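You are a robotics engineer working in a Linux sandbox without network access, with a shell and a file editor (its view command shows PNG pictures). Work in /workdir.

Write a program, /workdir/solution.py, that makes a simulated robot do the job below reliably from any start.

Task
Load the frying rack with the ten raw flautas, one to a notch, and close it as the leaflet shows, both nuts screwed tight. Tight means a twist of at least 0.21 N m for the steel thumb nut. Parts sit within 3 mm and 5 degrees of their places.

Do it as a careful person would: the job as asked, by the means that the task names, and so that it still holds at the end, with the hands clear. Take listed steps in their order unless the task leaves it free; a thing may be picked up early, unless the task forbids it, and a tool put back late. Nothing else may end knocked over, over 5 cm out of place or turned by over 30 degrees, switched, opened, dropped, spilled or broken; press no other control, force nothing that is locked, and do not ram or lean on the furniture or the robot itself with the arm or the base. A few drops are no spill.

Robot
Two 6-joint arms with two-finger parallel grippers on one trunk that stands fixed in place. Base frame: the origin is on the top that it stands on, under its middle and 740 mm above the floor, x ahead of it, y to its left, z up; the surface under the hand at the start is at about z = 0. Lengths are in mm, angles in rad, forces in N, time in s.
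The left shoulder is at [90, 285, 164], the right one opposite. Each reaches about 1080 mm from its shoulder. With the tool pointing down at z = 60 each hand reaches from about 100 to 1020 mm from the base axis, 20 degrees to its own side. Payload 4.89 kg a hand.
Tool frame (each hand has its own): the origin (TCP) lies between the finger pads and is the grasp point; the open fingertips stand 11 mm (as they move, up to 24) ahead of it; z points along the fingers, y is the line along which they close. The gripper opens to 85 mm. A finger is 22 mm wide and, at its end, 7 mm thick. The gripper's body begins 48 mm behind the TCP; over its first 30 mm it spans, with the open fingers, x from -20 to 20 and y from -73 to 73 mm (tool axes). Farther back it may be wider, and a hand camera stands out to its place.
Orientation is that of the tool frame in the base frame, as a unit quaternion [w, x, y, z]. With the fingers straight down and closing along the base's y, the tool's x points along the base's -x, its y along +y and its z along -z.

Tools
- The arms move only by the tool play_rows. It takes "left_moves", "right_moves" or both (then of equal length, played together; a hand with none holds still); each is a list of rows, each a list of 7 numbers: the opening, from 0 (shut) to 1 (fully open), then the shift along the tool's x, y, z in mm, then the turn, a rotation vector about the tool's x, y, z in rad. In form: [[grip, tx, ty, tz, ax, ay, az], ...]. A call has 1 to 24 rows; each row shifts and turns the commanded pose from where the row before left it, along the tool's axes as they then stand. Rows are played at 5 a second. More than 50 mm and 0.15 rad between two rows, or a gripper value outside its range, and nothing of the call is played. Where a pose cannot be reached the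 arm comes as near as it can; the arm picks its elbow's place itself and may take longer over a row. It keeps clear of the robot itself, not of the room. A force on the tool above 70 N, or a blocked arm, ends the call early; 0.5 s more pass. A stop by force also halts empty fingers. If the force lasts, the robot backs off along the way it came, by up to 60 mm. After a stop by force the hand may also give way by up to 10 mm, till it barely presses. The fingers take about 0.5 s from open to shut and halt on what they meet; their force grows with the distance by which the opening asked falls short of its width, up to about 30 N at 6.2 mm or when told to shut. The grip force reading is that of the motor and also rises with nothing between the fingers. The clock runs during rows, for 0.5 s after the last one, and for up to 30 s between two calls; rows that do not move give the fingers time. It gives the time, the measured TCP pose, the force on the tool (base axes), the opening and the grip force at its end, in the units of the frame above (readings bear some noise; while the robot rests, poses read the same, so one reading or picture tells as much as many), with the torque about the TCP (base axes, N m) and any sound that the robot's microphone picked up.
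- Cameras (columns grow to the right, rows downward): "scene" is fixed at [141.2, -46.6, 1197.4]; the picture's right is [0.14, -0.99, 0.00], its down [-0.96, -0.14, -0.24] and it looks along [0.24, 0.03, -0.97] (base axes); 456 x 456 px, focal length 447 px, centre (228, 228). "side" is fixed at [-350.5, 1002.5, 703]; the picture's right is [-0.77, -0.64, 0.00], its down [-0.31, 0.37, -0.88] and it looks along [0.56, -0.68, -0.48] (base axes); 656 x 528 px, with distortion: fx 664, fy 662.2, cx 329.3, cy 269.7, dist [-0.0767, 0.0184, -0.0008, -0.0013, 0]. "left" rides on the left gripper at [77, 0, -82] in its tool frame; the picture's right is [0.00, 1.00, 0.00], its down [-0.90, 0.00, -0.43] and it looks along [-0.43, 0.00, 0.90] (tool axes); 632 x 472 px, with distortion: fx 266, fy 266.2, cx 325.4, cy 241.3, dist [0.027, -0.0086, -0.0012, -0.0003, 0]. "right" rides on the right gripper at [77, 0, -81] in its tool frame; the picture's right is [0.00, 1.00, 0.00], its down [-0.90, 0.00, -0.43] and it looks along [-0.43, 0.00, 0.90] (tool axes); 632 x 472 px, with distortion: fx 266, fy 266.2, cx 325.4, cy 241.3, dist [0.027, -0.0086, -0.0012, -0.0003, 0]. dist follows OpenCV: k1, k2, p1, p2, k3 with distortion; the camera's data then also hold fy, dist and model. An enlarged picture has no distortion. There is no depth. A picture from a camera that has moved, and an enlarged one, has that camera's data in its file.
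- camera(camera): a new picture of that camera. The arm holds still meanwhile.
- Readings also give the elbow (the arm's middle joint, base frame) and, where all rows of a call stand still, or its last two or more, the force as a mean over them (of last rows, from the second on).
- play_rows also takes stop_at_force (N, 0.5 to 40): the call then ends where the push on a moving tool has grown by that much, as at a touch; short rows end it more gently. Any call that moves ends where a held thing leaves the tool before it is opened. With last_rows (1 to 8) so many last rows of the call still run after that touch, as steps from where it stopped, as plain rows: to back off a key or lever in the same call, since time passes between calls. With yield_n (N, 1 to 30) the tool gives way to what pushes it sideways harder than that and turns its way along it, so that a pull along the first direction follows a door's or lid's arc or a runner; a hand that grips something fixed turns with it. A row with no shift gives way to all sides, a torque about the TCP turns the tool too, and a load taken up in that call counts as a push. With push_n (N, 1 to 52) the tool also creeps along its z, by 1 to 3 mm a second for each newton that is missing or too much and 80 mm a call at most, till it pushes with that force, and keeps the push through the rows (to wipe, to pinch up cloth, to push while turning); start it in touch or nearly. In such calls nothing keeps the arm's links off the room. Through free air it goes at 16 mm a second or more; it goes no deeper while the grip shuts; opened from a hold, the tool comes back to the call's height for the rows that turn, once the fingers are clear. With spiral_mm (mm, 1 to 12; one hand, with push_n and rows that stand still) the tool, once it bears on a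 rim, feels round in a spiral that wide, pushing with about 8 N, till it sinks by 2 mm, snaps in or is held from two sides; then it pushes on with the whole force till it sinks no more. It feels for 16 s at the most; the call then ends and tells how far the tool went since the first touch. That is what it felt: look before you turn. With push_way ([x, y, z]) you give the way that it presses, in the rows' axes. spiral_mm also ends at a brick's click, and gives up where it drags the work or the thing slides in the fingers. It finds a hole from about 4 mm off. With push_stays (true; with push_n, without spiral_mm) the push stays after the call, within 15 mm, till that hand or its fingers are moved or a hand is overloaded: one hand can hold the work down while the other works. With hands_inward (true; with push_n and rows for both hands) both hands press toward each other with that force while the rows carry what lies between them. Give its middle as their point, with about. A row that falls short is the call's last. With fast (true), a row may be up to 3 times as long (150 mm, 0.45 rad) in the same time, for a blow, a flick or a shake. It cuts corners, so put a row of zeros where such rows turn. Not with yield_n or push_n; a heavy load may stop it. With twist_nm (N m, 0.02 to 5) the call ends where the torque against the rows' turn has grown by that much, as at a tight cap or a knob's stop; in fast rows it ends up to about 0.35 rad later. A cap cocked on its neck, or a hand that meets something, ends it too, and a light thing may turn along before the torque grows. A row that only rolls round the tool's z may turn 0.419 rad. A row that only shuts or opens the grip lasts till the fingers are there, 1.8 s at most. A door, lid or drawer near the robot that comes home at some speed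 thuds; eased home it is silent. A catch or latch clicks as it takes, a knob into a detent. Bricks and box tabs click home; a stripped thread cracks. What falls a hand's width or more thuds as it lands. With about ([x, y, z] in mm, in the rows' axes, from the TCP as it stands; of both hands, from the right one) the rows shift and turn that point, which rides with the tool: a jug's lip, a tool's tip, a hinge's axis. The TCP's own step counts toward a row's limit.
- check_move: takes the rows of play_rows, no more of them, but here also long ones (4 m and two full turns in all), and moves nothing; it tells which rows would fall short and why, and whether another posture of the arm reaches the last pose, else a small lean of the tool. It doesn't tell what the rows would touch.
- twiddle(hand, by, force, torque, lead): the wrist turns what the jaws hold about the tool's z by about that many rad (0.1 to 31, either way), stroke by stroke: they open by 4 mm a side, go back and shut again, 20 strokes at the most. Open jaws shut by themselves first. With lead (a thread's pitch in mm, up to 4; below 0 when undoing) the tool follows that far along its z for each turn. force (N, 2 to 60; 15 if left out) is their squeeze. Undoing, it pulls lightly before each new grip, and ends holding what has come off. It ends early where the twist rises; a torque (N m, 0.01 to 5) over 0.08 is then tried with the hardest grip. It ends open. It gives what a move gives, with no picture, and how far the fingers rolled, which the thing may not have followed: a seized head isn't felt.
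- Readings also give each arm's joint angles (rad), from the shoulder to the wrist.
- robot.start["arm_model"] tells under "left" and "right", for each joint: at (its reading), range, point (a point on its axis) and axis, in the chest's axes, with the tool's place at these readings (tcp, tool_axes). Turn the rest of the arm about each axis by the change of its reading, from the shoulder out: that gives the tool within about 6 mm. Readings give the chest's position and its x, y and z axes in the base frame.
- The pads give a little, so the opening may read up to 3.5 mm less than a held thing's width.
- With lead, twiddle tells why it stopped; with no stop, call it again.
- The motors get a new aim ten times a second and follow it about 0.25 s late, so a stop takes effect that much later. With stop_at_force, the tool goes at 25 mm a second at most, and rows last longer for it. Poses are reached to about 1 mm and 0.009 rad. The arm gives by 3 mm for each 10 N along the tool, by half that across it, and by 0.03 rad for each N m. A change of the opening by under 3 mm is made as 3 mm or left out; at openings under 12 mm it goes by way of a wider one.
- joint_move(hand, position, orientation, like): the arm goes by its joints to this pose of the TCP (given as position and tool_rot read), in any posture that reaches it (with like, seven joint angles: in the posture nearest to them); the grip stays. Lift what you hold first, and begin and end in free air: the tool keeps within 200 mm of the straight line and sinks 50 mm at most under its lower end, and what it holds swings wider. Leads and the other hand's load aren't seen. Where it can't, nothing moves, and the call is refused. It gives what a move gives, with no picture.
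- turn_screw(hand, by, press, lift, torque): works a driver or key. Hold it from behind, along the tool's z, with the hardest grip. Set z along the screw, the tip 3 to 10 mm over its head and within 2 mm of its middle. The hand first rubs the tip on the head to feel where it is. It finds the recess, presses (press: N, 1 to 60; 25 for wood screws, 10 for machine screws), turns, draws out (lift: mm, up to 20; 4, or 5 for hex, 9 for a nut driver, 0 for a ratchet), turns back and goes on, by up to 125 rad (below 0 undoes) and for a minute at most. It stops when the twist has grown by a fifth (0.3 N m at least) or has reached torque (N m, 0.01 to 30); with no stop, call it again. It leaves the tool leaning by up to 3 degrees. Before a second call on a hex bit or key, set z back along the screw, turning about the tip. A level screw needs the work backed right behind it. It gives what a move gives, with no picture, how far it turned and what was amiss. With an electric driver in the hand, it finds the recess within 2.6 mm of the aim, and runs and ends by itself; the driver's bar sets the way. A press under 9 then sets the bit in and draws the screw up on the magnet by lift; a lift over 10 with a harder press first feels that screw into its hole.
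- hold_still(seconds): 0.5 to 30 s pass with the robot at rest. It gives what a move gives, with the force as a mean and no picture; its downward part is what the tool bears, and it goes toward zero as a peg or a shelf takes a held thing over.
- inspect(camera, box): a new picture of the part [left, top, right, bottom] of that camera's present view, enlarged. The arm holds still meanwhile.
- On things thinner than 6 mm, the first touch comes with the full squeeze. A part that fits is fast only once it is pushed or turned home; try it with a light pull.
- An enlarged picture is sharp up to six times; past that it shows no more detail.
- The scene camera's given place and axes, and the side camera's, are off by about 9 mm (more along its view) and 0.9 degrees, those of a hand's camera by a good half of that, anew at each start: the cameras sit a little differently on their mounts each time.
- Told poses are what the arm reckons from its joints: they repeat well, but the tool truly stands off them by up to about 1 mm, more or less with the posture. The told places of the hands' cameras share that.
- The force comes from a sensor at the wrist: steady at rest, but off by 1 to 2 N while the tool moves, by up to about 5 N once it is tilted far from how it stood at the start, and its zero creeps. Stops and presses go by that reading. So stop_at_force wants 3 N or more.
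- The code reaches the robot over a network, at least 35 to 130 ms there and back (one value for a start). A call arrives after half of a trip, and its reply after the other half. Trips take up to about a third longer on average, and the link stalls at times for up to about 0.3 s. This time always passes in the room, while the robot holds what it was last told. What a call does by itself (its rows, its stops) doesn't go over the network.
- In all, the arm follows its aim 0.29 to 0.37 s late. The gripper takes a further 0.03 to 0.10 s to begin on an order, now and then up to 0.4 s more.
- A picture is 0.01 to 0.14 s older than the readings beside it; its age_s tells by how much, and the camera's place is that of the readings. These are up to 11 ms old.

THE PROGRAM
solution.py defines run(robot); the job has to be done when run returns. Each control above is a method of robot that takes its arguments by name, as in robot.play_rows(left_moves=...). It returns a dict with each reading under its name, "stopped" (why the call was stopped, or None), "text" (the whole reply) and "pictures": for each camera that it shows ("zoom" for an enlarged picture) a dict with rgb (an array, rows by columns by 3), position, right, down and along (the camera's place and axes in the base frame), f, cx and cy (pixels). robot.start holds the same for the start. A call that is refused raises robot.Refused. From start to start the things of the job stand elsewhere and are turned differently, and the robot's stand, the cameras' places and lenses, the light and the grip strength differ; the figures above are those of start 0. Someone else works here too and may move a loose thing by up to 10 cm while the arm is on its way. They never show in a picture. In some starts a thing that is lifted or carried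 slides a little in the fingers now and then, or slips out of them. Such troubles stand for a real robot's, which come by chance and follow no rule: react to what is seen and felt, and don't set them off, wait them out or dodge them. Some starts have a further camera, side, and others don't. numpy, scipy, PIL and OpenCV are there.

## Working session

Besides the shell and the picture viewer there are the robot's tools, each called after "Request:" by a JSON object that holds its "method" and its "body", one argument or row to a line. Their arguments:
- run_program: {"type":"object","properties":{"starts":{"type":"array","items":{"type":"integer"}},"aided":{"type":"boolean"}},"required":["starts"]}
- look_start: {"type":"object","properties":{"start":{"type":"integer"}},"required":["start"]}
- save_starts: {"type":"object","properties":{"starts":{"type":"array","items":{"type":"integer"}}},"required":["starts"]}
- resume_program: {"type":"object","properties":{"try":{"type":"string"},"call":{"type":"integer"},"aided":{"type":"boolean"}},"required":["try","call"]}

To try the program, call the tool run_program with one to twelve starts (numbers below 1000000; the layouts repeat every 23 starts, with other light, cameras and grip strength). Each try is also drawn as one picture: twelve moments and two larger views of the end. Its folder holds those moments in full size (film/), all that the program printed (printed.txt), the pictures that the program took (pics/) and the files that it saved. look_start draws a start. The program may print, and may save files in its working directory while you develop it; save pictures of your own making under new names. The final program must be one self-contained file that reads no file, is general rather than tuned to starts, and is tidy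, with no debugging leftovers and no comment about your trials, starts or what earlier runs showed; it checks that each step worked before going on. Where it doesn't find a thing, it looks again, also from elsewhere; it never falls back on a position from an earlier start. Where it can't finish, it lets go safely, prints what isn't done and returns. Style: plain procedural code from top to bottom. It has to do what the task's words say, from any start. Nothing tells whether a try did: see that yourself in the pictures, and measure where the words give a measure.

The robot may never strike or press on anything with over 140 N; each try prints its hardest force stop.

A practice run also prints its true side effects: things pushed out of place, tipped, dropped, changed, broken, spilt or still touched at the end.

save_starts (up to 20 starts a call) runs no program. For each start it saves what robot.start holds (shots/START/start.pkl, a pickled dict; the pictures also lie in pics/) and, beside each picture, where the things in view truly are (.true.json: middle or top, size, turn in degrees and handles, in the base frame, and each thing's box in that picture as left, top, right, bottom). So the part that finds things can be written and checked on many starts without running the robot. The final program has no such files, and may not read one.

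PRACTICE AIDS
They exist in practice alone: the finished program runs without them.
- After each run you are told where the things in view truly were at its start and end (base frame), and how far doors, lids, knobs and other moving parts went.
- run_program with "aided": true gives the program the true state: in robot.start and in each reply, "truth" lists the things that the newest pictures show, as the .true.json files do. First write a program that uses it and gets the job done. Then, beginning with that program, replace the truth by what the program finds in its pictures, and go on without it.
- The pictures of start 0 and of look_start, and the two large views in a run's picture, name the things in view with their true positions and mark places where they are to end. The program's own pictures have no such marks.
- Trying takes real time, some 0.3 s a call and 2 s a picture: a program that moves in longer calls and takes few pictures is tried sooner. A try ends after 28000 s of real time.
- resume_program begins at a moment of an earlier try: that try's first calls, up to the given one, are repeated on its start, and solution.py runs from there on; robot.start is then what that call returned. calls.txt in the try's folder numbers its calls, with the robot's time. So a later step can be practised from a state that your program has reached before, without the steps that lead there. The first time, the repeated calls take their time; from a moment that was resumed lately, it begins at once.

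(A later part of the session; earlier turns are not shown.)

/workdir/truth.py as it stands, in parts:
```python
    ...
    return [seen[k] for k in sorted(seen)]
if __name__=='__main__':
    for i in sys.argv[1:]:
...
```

View /workdir/v/m0.png

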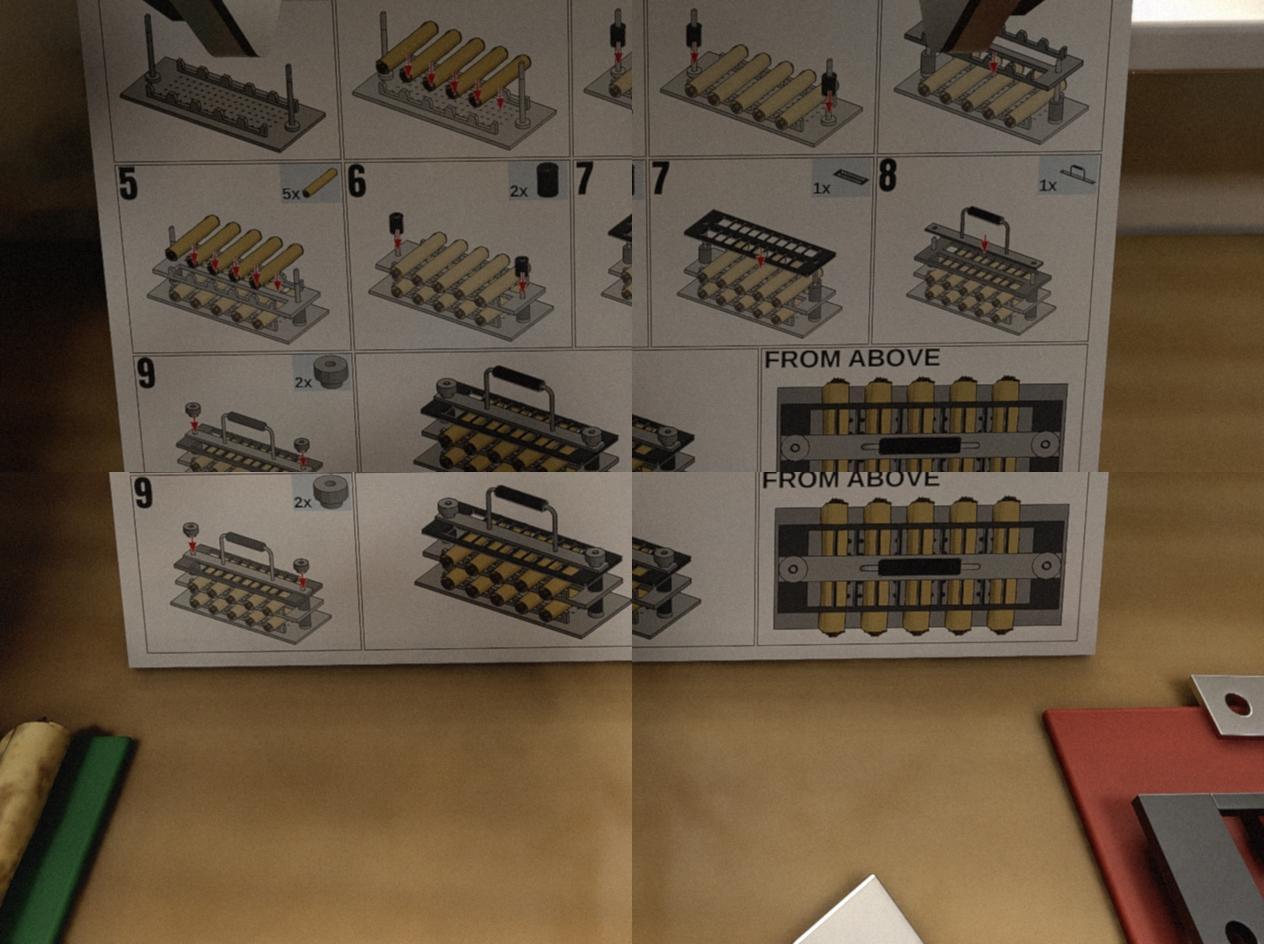

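View /workdir/runs/003_start0/pics/009_right.png

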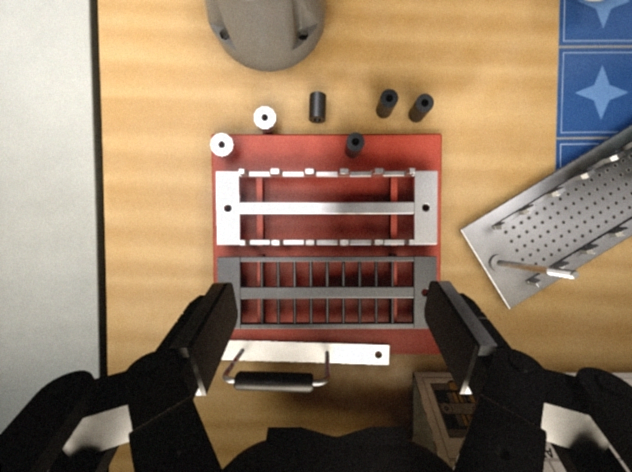

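View /workdir/runs/003_start0/pics/011_zoom.png

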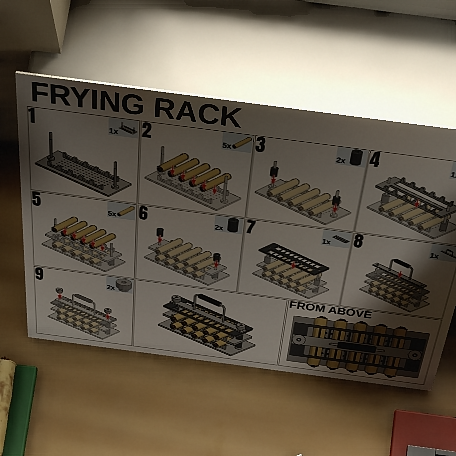

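```bash
cd /workdir; cat > xlib.py <<'E'
import numpy as np, cv2, pickle, time
from scipy.spatial.transform import Rotation as Rot

S={}
def upd(r):
    S['r']=r
    return r
def pose(h):
    r=S['r']; q=r[h+'_tool_rot']
    return np.array(r[h+'_position'],float), Rot.from_quat([q[1],q[2],q[3],q[0]]).as_matrix()
def down(yaw,pitch=0):
    return Rot.from_euler('z',yaw).as_matrix()@np.diag([-1.,1,-1])@Rot.from_euler('y',pitch).as_matrix()
def move(robot,h,p,R,g=1.0,settle=1,**kw):
    p0,R0=pose(h); p=np.array(p,float)
    rv=Rot.from_matrix(R0.T@R).as_rotvec()
    n=int(max(1,np.ceil(np.linalg.norm(p-p0)/45),np.ceil(np.linalg.norm(rv)/0.14)))
    rows=[];Rc=R0
    for i in range(n):
        rows.append([g,*(Rc.T@(p-p0)/n),*(rv/n)]); Rc=Rc@Rot.from_rotvec(rv/n).as_matrix()
    rows+=[[g,0,0,0,0,0,0]]*settle
    rows=[[float(x) for x in r] for r in rows]
    for i in range(0,len(rows),24):
        r=upd(robot.play_rows(**{h+'_moves':rows[i:i+24]},**kw))
    print('move',h,p.round(1),'->',r[h+'_position'],r['stopped'],r['t'],r[h+'_force'],r[h+'_width'],r[h+'_joint angles'])
    return r
def view(robot,h,target,dist,yaw=0,tilt=0,g=1.0):
    # target is seen 12 degrees above the picture's middle
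    R=down(yaw,0.444+0.21-tilt)
    d=R@Rot.from_euler('y',-0.444+0.0).as_matrix()@np.array([0,0,1.])
    d=R@np.array([-np.sin(0.444-0.21),0,np.cos(0.444-0.21)])
    R=down(yaw,0.444-0.21-tilt)
    d=R@np.array([-np.sin(0.444-0.21),0,np.cos(0.444-0.21)])
    C=np.array(target,float)-d*dist
    return move(robot,h,C-R@np.array([77,0,-81.5]),R,g)
def proj(p,X):
    X=np.array(X,float)-p['position']
    return np.array([p['cx']+p['f']*X@p['right']/(X@p['along']),p['cy']+p['f']*X@p['down']/(X@p['along'])]), X@p['along']
def zoom(robot,h,pic,X,w):
    uv,z=proj(pic,X); hw=w/2*pic['f']/z; hh=hw*472/632
    box=[max(0,uv[0]-hw),max(0,uv[1]-hh),min(631,uv[0]+hw),min(471,uv[1]+hh)]
    try:
        return robot.inspect(camera=h,box=[int(b) for b in box])['pictures']['zoom']
    except robot.Refused as e: print('refused',e)
def snap(robot,h):
    return robot.camera(camera=h)['pictures'][h]
E
cat xlib.py > solution.py; cat >> solution.py <<'E'
def run(robot):
    upd(robot.start)
    h='right'
    # rack
    a=np.radians(122); u=np.array([np.cos(a),np.sin(a),0]); c=np.array([321,-19,0.])
    view(robot,h,c,330,yaw=a-np.pi/2); p=snap(robot,h)
    zoom(robot,h,p,c,330)
    for s in (-1,1): zoom(robot,h,p,c+s*75*u,180)
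    view(robot,h,c+[0,0,30],300,yaw=a-np.pi/2,tilt=0.9); p=snap(robot,h)
    zoom(robot,h,p,c+[0,0,50],330)
    for s in (-1,1): zoom(robot,h,p,c+s*85*u+[0,0,55],190)
    for s in (-1,1): zoom(robot,h,p,c+s*120*u+[0,0,100],70); zoom(robot,h,p,c+s*120*u+[0,0,10],70)
    move(robot,h,[400,-200,300],down(0))
    c=np.array([370,-345,25.])
    view(robot,h,c,330); p=snap(robot,h)
    for x in (315,420,510):
        for y in (-75,75): zoom(robot,h,p,[x,-345+y,25],180)
    view(robot,h,[400,-345,20],330,tilt=0.75); p=snap(robot,h)
    for x in (315,420,510):
        for y in (-75,75): zoom(robot,h,p,[x,-345+y,25],180)
    view(robot,h,[400,-345,20],350,yaw=np.pi/2,tilt=0.9); p=snap(robot,h)
    for x in (215,315,420,510):
        zoom(robot,h,p,[x,-450,25],140)
    zoom(robot,h,p,[195,-420,10],80)
    zoom(robot,h,p,[235,-470,10],80)
    zoom(robot,h,p,[186,-356,10],80)
    move(robot,h,[400,-345,250],down(0))
    view(robot,h,[200,-400,10],260); p=snap(robot,h)
    zoom(robot,h,p,[195,-420,10],80)
    zoom(robot,h,p,[235,-470,10],80)
    zoom(robot,h,p,[186,-356,10],80)
    zoom(robot,h,p,[238,-311,30],80)
    h='left'
    view(robot,h,[353,296,20],330); p=snap(robot,h)
    zoom(robot,h,p,[280,296,20],250)
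    zoom(robot,h,p,[428,296,20],250)
    view(robot,h,[300,296,20],280,tilt=0.8); p=snap(robot,h)
    zoom(robot,h,p,[230,296,20],150)
E
```

```text
(no output)
```

Request:
{"method": "run_program", "body": {
  "starts": [0]
}}

```text
start 0: the program ran to its end; ended at 21 s after 54 calls; force stops 0; side effects: none; picture: runs/004_start0/film.png
truly, at the start (base frame, mm): rack base middle [321.0, -19.0, 59.0], turned 122.0 degrees; raw flauta middle [276.0, 389.0, 20.0], turned -89.0 degrees; raw flauta middle [277.0, 342.0, 20.0], turned -89.0 degrees; raw flauta middle [278.0, 295.0, 20.0], turned -89.0 degrees; raw flauta middle [279.0, 248.0, 20.0], turned -89.0 degrees; raw flauta middle [280.0, 201.0, 20.0], turned -89.0 degrees; dark spacer middle [184.0, -269.0, 15.0], turned -94.0 degrees; dark spacer middle [190.0, -226.0, 15.0], turned -153.0 degrees; raw flauta middle [426.0, 392.0, 20.0], turned -89.0 degrees; raw flauta middle [427.0, 345.0, 20.0], turned -89.0 degrees; raw flauta middle [428.0, 298.0, 20.0], turned -89.0 degrees; raw flauta middle [429.0, 251.0, 20.0], turned -89.0 degrees; raw flauta middle [430.0, 204.0, 20.0], turned -89.0 degrees; dark spacer middle [238.0, -311.0, 23.0], turned -90.0 degrees; dark spacer middle [186.0, -356.0, 10.0], turned -92.0 degrees; notched tier middle [315.0, -345.0, 31.0], turned -90.0 degrees
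truly, at the end (base frame, mm): rack base middle [321.0, -19.0, 59.0], turned 122.0 degrees; raw flauta middle [276.0, 389.0, 20.0], turned -89.0 degrees; raw flauta middle [277.0, 342.0, 20.0], turned -89.0 degrees; raw flauta middle [278.0, 295.0, 20.0], turned -89.0 degrees; raw flauta middle [279.0, 248.0, 20.0], turned -89.0 degrees; raw flauta middle [280.0, 201.0, 20.0], turned -89.0 degrees; dark spacer middle [184.0, -269.0, 15.0], turned -94.0 degrees; dark spacer middle [190.0, -226.0, 15.0], turned -153.0 degrees; raw flauta middle [426.0, 392.0, 20.0], turned -89.0 degrees; raw flauta middle [427.0, 345.0, 20.0], turned -89.0 degrees; raw flauta middle [428.0, 298.0, 20.0], turned -89.0 degrees; raw flauta middle [429.0, 251.0, 20.0], turned -89.0 degrees; raw flauta middle [430.0, 204.0, 20.0], turned -89.0 degrees; dark spacer middle [238.0, -311.0, 23.0], turned -90.0 degrees; dark spacer middle [186.0, -356.0, 10.0], turned -92.0 degrees; notched tier middle [315.0, -345.0, 31.0], turned -90.0 degrees
move right [368.5  10.7 232.9] -> [368.3, 11.0, 232.9] None 2.0 [0.4, -0.7, 0.1] 85.3 [0.682, 0.206, 0.0, 1.592, 1.567, 1.545, 0.12]
move right [215.8 -84.8 200. ] -> [215.9, -85.3, 200.4] None 4.5 [-0.2, 1.3, 1.4] 85.3 [0.908, -0.464, 0.0, 2.609, 2.782, 1.78, 0.276]
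move right [ 400. -200.  300.] -> [399.6, -200.9, 299.5] None 7.2 [-0.5, -0.2, -0.4] 85.3 [0.234, -0.262, 0.0, 1.918, 1.658, 1.569, 0.239]
move right [ 426.  -345.   257.9] -> [426.4, -344.9, 258.6] None 8.9 [-0.1, -0.5, -0.1] 85.3 [-0.143, -0.18, 0.0, 1.918, 1.506, 1.602, -0.141]
move right [ 282.2 -345.   228.6] -> [289.5, -344.3, 229.6] None 11.2 [0.1, 0.9, 0.8] 85.3 [-0.686, -1.342, 0.0, 2.531, 1.576, 1.279, -0.627]
move right [ 400.  -508.3  221.1] -> [290.5, -345.7, 229.9] None 12.5 [-0.1, 0.4, 1.5] 85.3 [-0.703, -1.34, 0.0, 2.527, 1.562, 1.269, -0.654]
refused -37 is not a number from 0 to 472
refused -58 is not a number from 0 to 472
move right [ 400. -345.  250.] -> [400.4, -344.0, 249.3] None 14.8 [-0.2, -0.7, 0.1] 85.3 [-0.176, -0.394, 0.0, 2.131, 1.731, 1.569, -0.18]
move right [ 256.  -400.   172.9] -> [255.3, -400.4, 172.2] None 16.4 [-0.3, -0.6, -0.1] 85.3 [-0.485, -0.698, 0.0, 2.426, 1.527, 1.677, -0.471]
move left [409.  296.  252.9] -> [408.6, 295.8, 253.0] None 18.7 [0.6, 0.4, 0.6] 85.3 [-0.023, -0.194, 0.0, 1.943, 1.518, 1.578, -0.023]
move left [207.8 296.  187.6] -> [240.4, 295.5, 197.4] None 20.8 [-0.3, -0.3, -2.0] 85.3 [-0.143, -1.311, 0.0, 2.621, 1.749, 1.508, -0.129]
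```

```bash
cd /workdir; cat > mont.py <<'E'
import sys,cv2,numpy as np,glob
def mont(files,out,cols=2,size=None):
    ims=[]
    for f in files:
        im=cv2.imread(f)
        if size: im=cv2.resize(im,size,interpolation=cv2.INTER_AREA)
        cv2.putText(im,f.split('/')[-1][:-4],(4,16),0,0.55,(0,255,255),2); ims.append(im)
    H=max(i.shape[0] for i in ims);W=max(i.shape[1] for i in ims)
    rows=(len(ims)+cols-1)//cols
    o=np.zeros((rows*H,cols*W,3),np.uint8)
    for k,i in enumerate(ims): o[k//cols*H:k//cols*H+i.shape[0],k%cols*W:k%cols*W+i.shape[1]]=i
    cv2.imwrite(out,o)
if __name__=='__main__':
    run=sys.argv[1]; out=sys.argv[2]; cols=int(sys.argv[3])
    d=glob.glob(f'/workdir/runs/{run}_*')[0]
    fs=[sorted(glob.glob(f'{d}/pics/{int(n):03d}_*.png'))[0] for n in sys.argv[4:]]
    mont(fs,f'/workdir/v/{out}.png',cols)
E
ls runs/004_start0/pics | grep png | tr '\n' ' '; python3 mont.py 004 m0 2 2 3 4 5;  python3 mont.py 004 m1 2 8 9 10 11 12 13
```

```text
000_left.png 000_right.png 000_scene.png 000_side.png 002_right.png 003_zoom.png 004_zoom.png 005_zoom.png 007_right.png 008_zoom.png 009_zoom.png 010_zoom.png 011_zoom.png 012_zoom.png 013_zoom.png 014_zoom.png 018_right.png 019_zoom.png 020_zoom.png 021_zoom.png 022_zoom.png 023_zoom.png 024_zoom.png 027_right.png 028_zoom.png 029_zoom.png 030_zoom.png 031_zoom.png 032_zoom.png 033_zoom.png 035_right.png 036_zoom.png 037_zoom.png 038_zoom.png 039_zoom.png 040_zoom.png 044_right.png 045_zoom.png 046_zoom.png 047_zoom.png 048_zoom.png 050_left.png 051_zoom.png 052_zoom.png 054_left.png 055_zoom.png 
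```

View /workdir/v/m0.png

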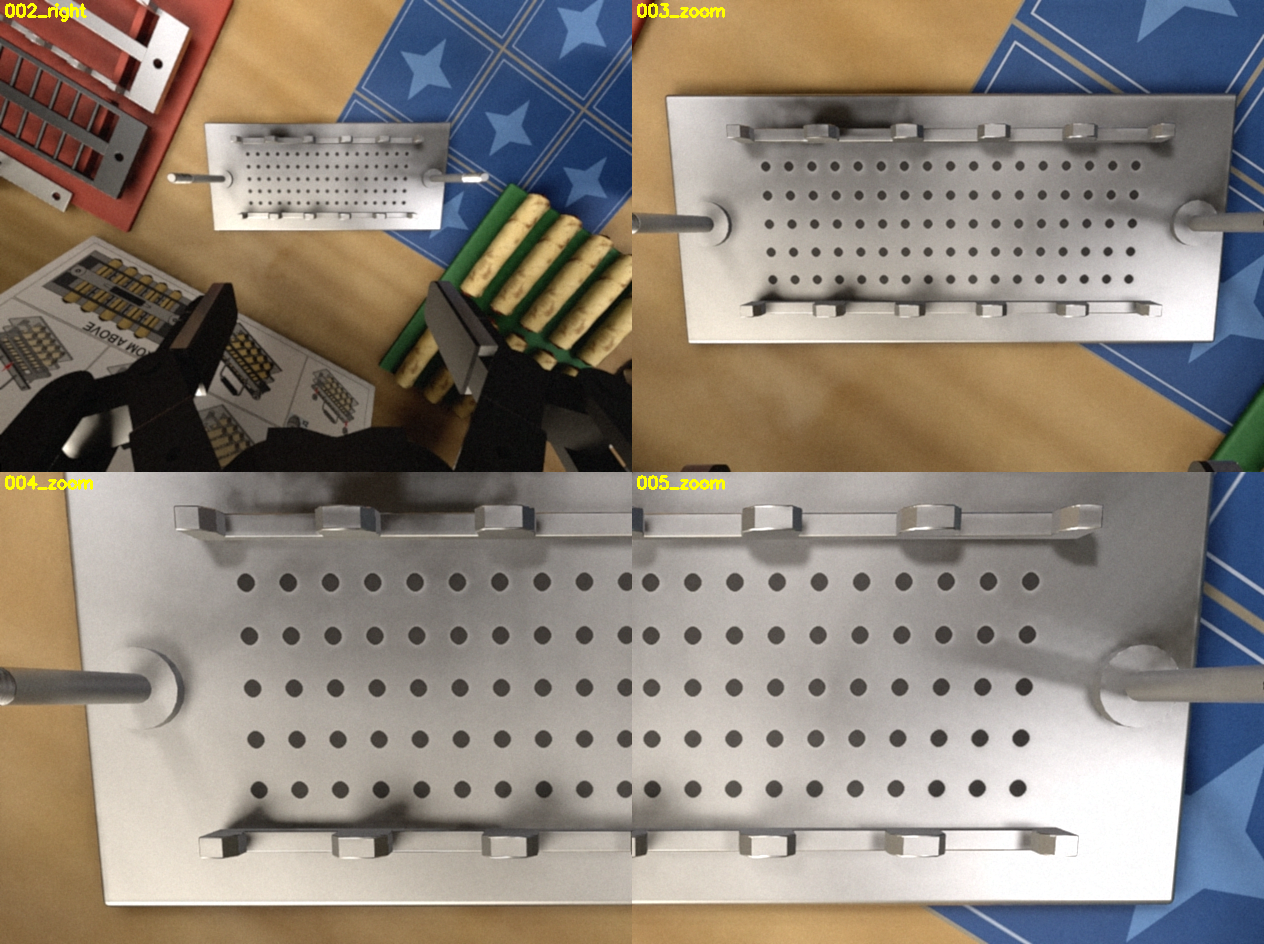

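View /workdir/v/m1.png

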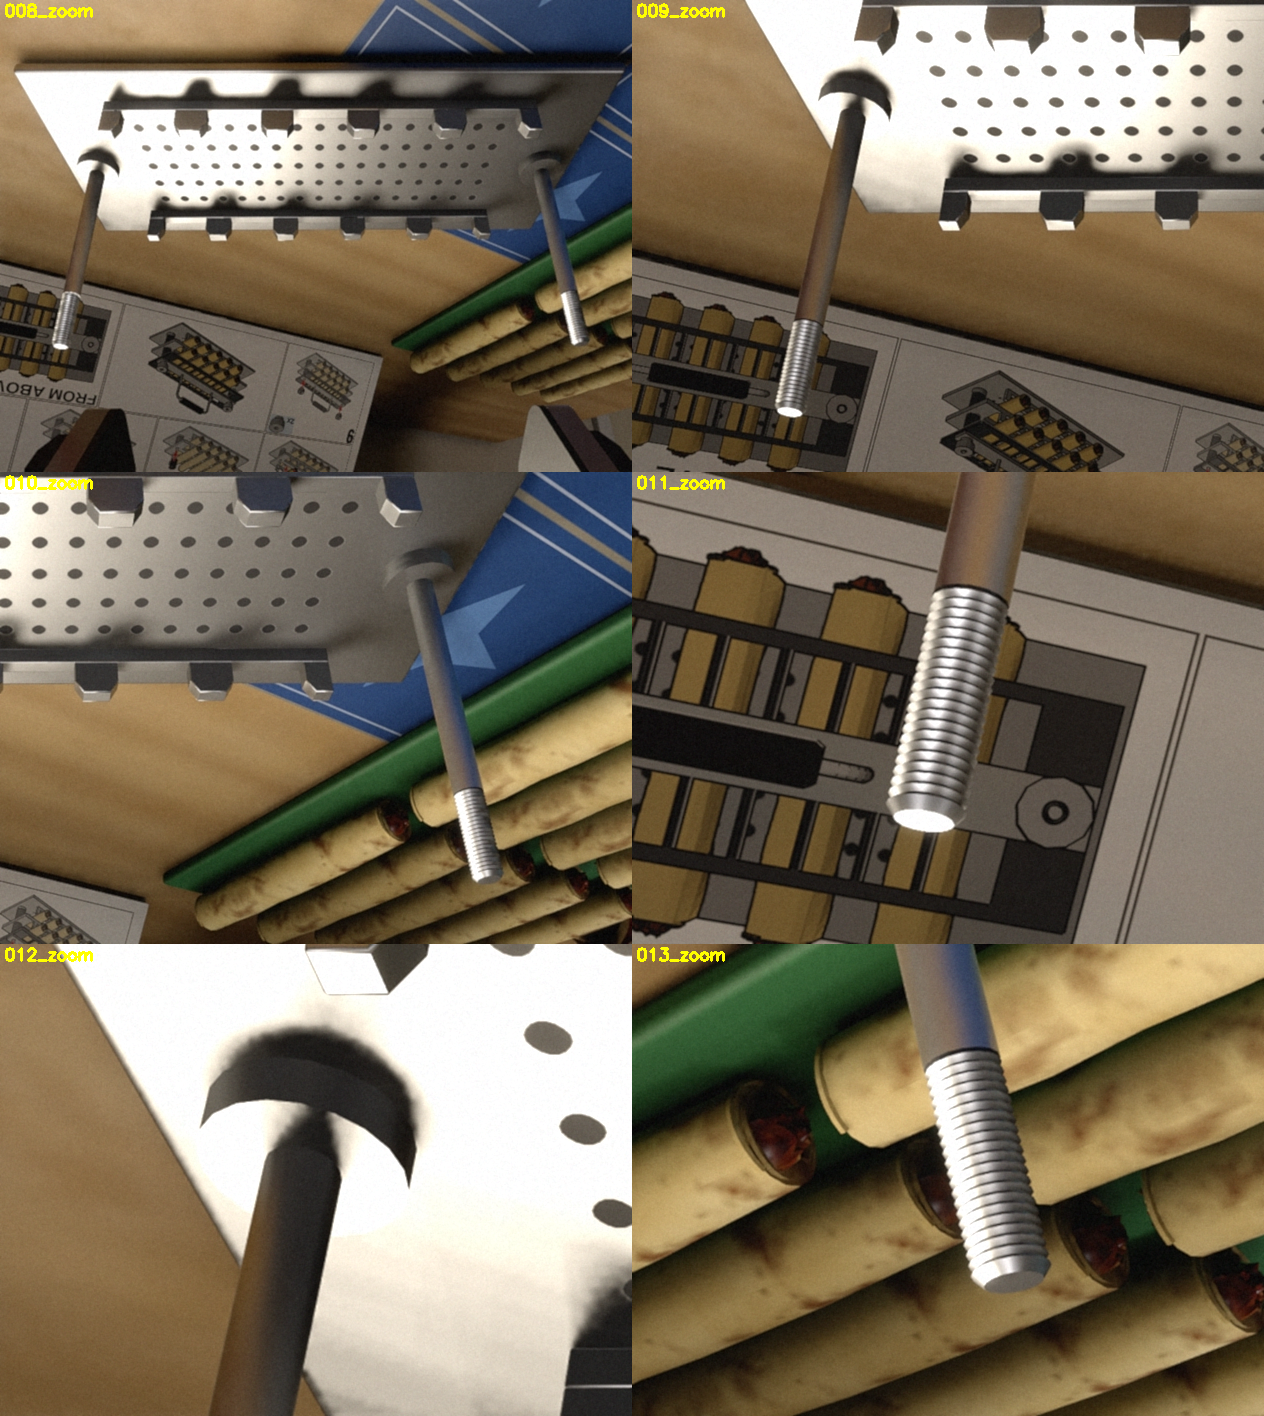

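```bash
cd /workdir; python3 mont.py 004 m0 2 19 20 21 22 23 24;  python3 mont.py 004 m1 2 28 29 30 31 32 33; python3 mont.py 004 m2 2 44 45 46 47 48 36;  python3 mont.py 004 m3 2 50 51 52 55
```

```text
(no output)
```

View /workdir/v/m0.png

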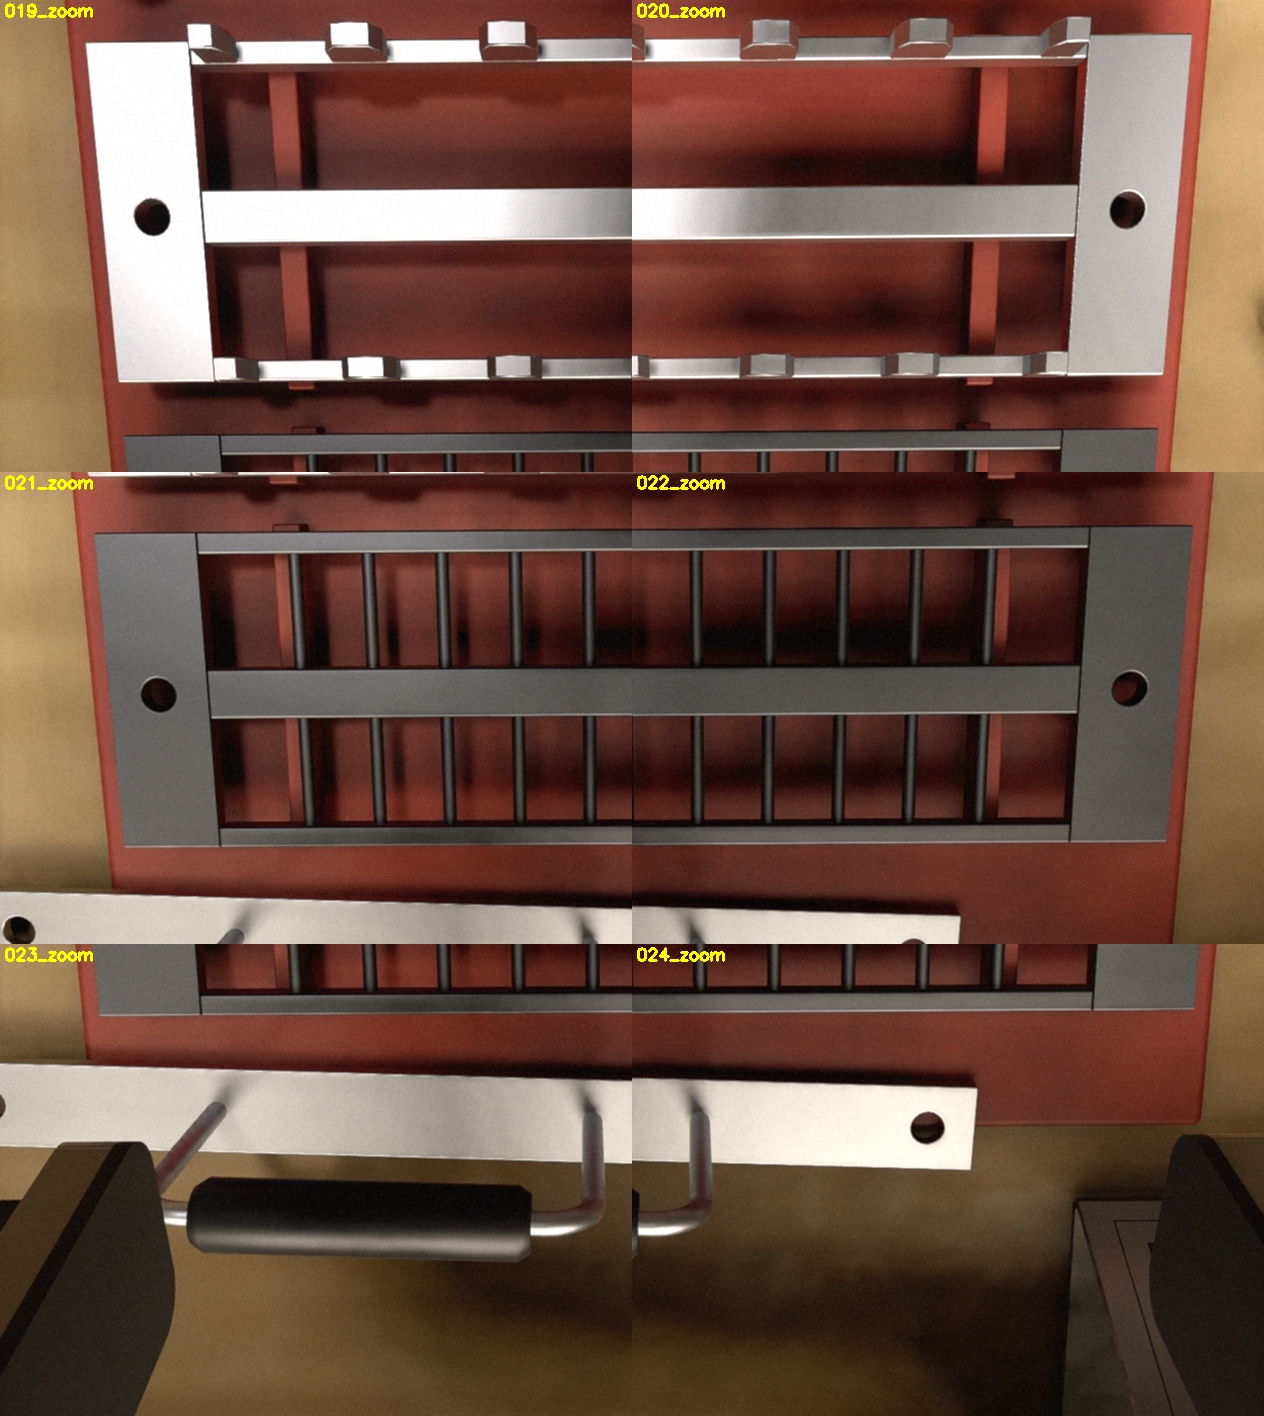

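View /workdir/v/m1.png

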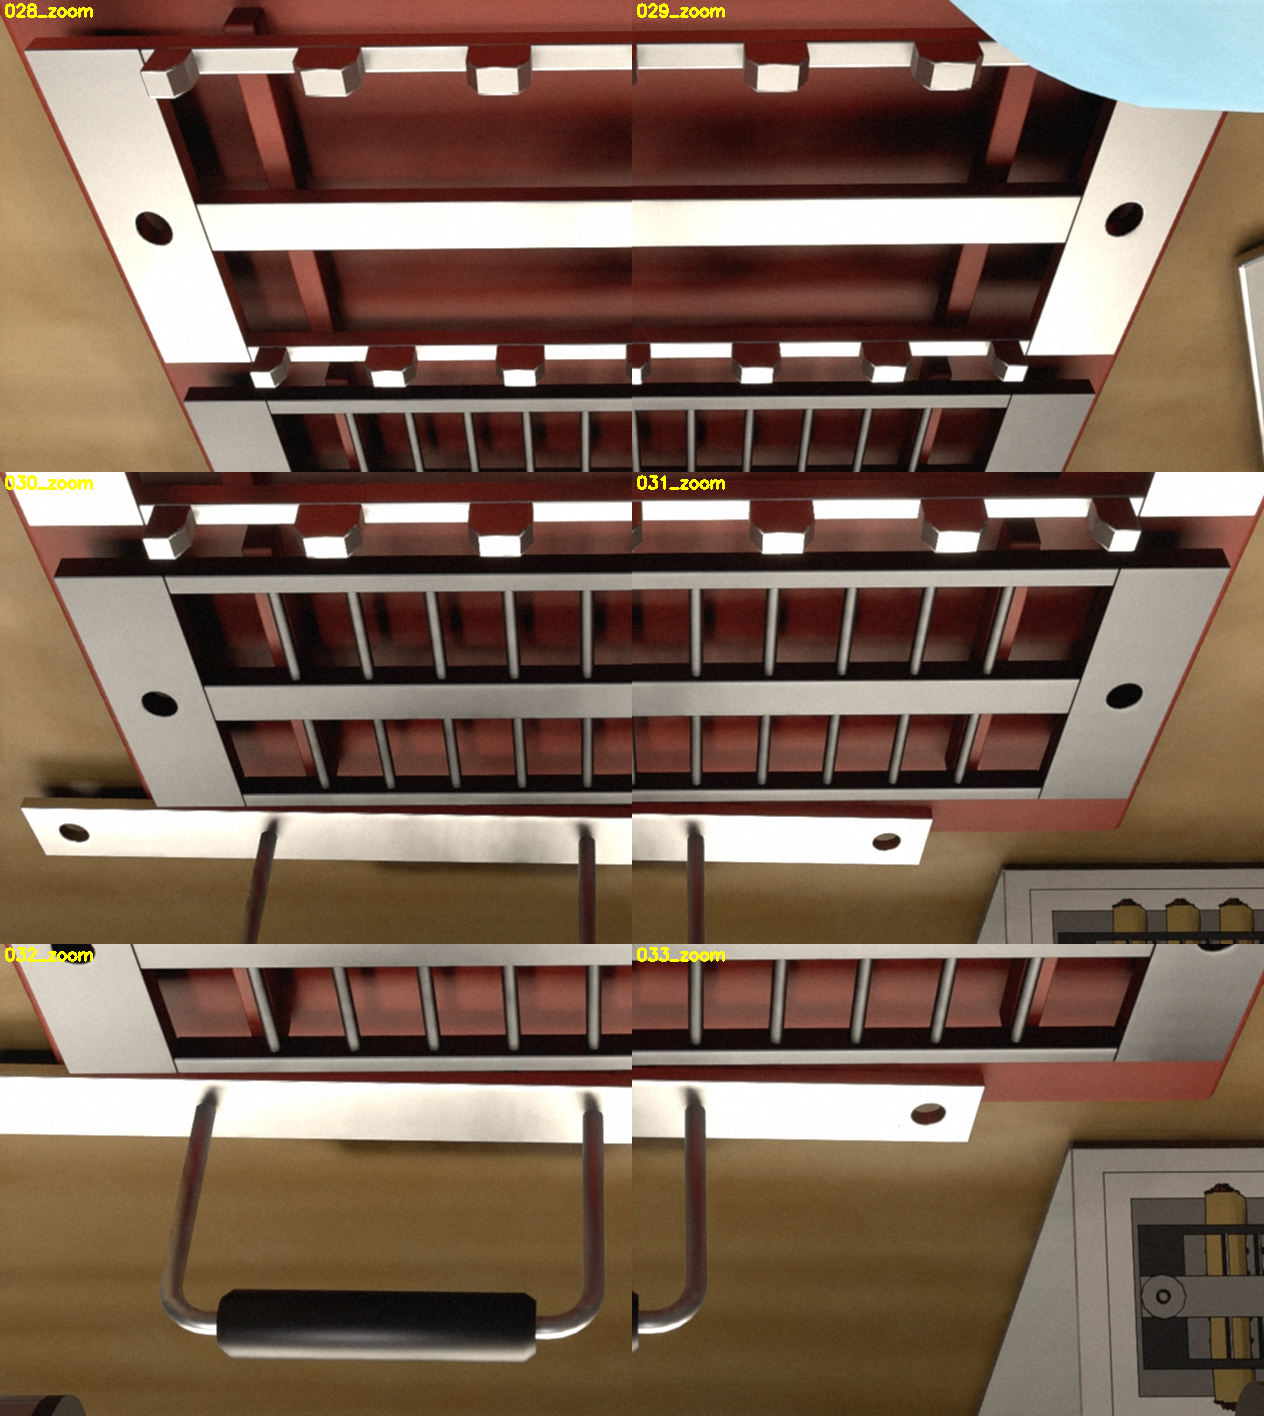

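View /workdir/v/m2.png

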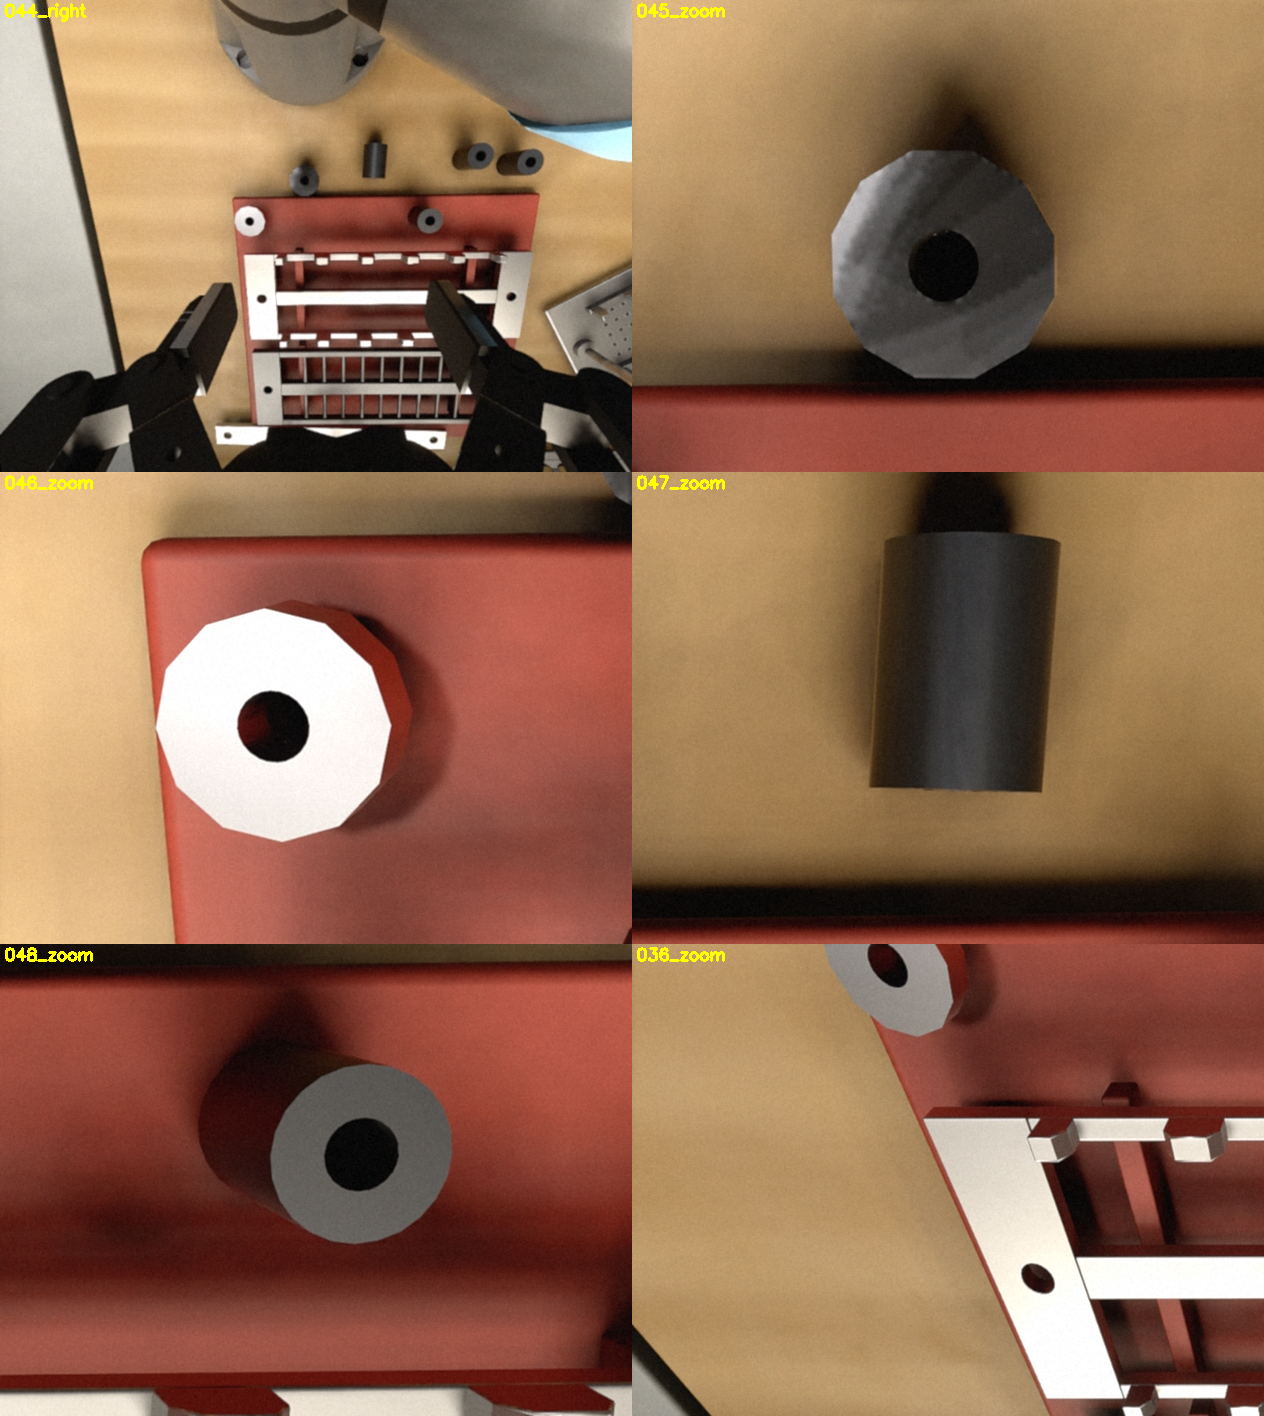

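View /workdir/v/m3.png

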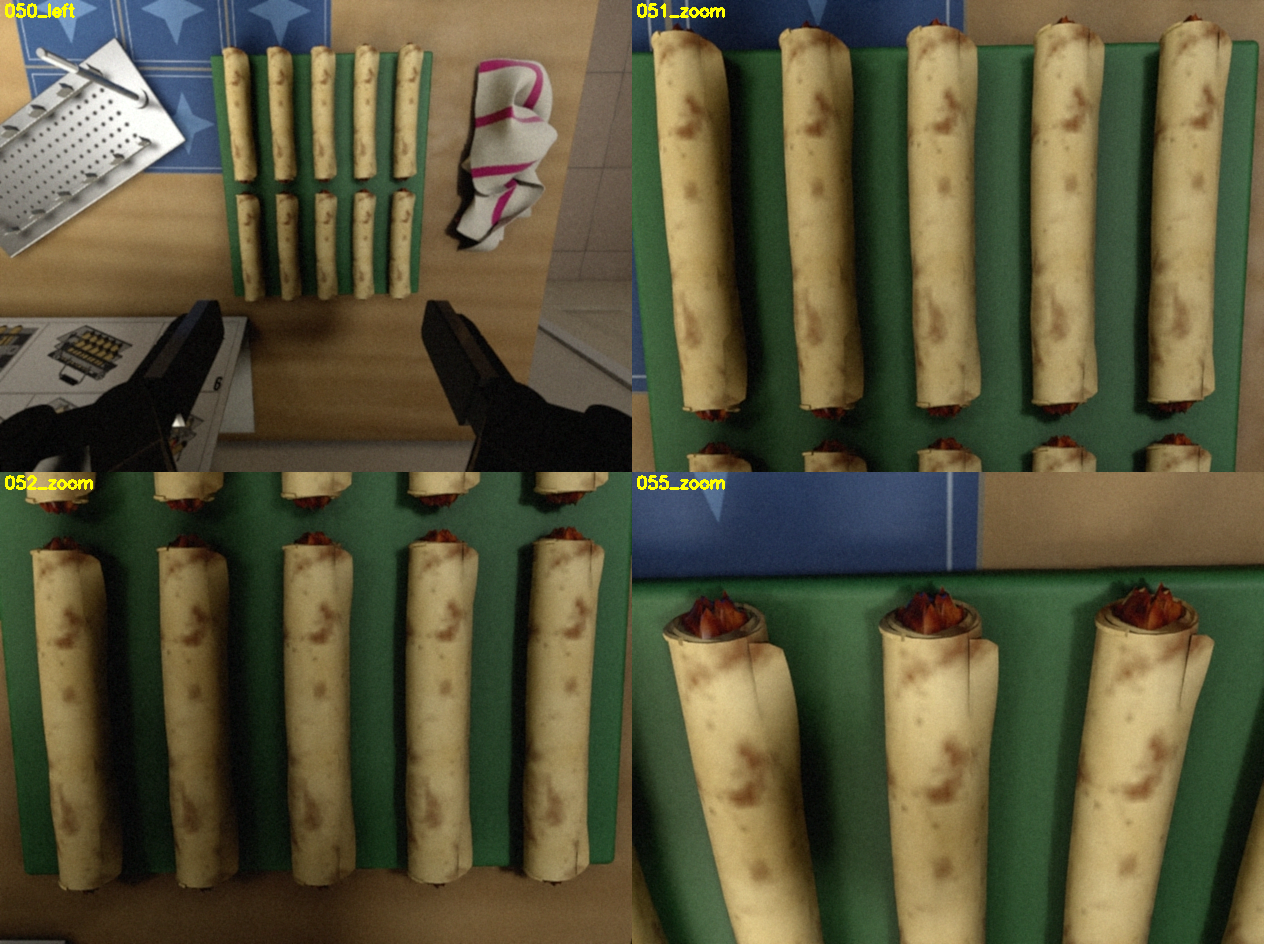

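```bash
cd /workdir; cat runs/004_start0/pics/003_zoom.json; echo; cat runs/004_start0/pics/002_right.json; echo; cat > meas.py <<'E'
import json,cv2,glob,numpy as np
from scipy.spatial.transform import Rotation as Rot
from scipy.optimize import least_squares
def load(run,n):
    d=glob.glob(f'/workdir/runs/{run}_*')[0]
    f=sorted(glob.glob(f'{d}/pics/{int(n):03d}_*.png'))[0]
    p=json.load(open(f[:-3]+'json')); p['rgb']=cv2.imread(f)[...,::-1].copy()
    for k in ('position','right','down','along'): p[k]=np.array(p[k])
    return p
def axes(p,c=np.zeros(6)):
    R=np.stack([p['right'],p['down'],p['along']],1); R=Rot.from_matrix(R).as_matrix()
    return p['position']+R@c[:3], R@Rot.from_rotvec(c[3:]).as_matrix()
def proj(p,X,c=np.zeros(6)):
    C,R=axes(p,c); Y=(np.asarray(X,float)-C)@R
    return Y[...,:2]/Y[...,2:]*p['f']+[p['cx'],p['cy']]
def back(p,uv,z,c=np.zeros(6)):
    C,R=axes(p,c); uv=np.asarray(uv,float)
    d=np.concatenate([(uv-[p['cx'],p['cy']])/p['f'],np.ones(uv.shape[:-1]+(1,))],-1)@R.T
    return C+d*((z-C[2])/d[...,2:])
def tri(obs,c):
    A=np.zeros((3,3));b=np.zeros(3);L=[]
    for p,uv in obs:
        C,R=axes(p,c); d=R@np.array([(uv[0]-p['cx'])/p['f'],(uv[1]-p['cy'])/p['f'],1]); d/=np.linalg.norm(d)
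        M=np.eye(3)-np.outer(d,d);A+=M;b+=M@C;L.append((M,C))
    X=np.linalg.solve(A,b); return X,max(np.linalg.norm(M@(X-C)) for M,C in L)
E
python3 - <<'E'
from meas import *
np.set_printoptions(precision=2,suppress=True)
a=np.radians(122);U=np.array([[np.cos(a),np.sin(a),0],[-np.sin(a),np.cos(a),0],[0,0,1]]);c=np.array([321,-19,0.])
p=load('004',3)
for uv in [(35,96),(603,96),(581,341),(57,342),(133,166),(503,166),(498,279),(140,279)]:
    print(uv,U@(back(p,uv,4)-c))
E
```

```text
{"position": [321.9, -18.8, 330.5], "right": [-0.5298, 0.8481, -0.0023], "down": [0.8291, 0.5186, 0.2092], "along": [0.1787, 0.109, -0.9778], "f": 621.9, "cx": 314.4, "cy": 369.2, "age_s": 0.05}
{"position": [321.8, -18.7, 330.4], "right": [-0.5301, 0.8479, -0.0025], "down": [0.829, 0.5189, 0.209], "along": [0.1786, 0.1087, -0.9779], "f": 266.0, "cx": 325.4, "cy": 241.3, "fy": 266.2, "dist": [0.027, -0.0086, -0.0012, -0.0003, 0], "model": "radial", "age_s": 0.047}
(35, 96) [-138.3    66.45    4.  ]
(603, 96) [140.44  66.29   4.  ]
(581, 341) [140.56 -55.36   4.  ]
(57, 342) [-138.11  -55.98    4.  ]
(133, 166) [-92.14  33.57   4.  ]
(503, 166) [93.52 33.51  4.  ]
(498, 279) [ 94.48 -22.7    4.  ]
(140, 279) [-91.93 -22.71   4.  ]
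```

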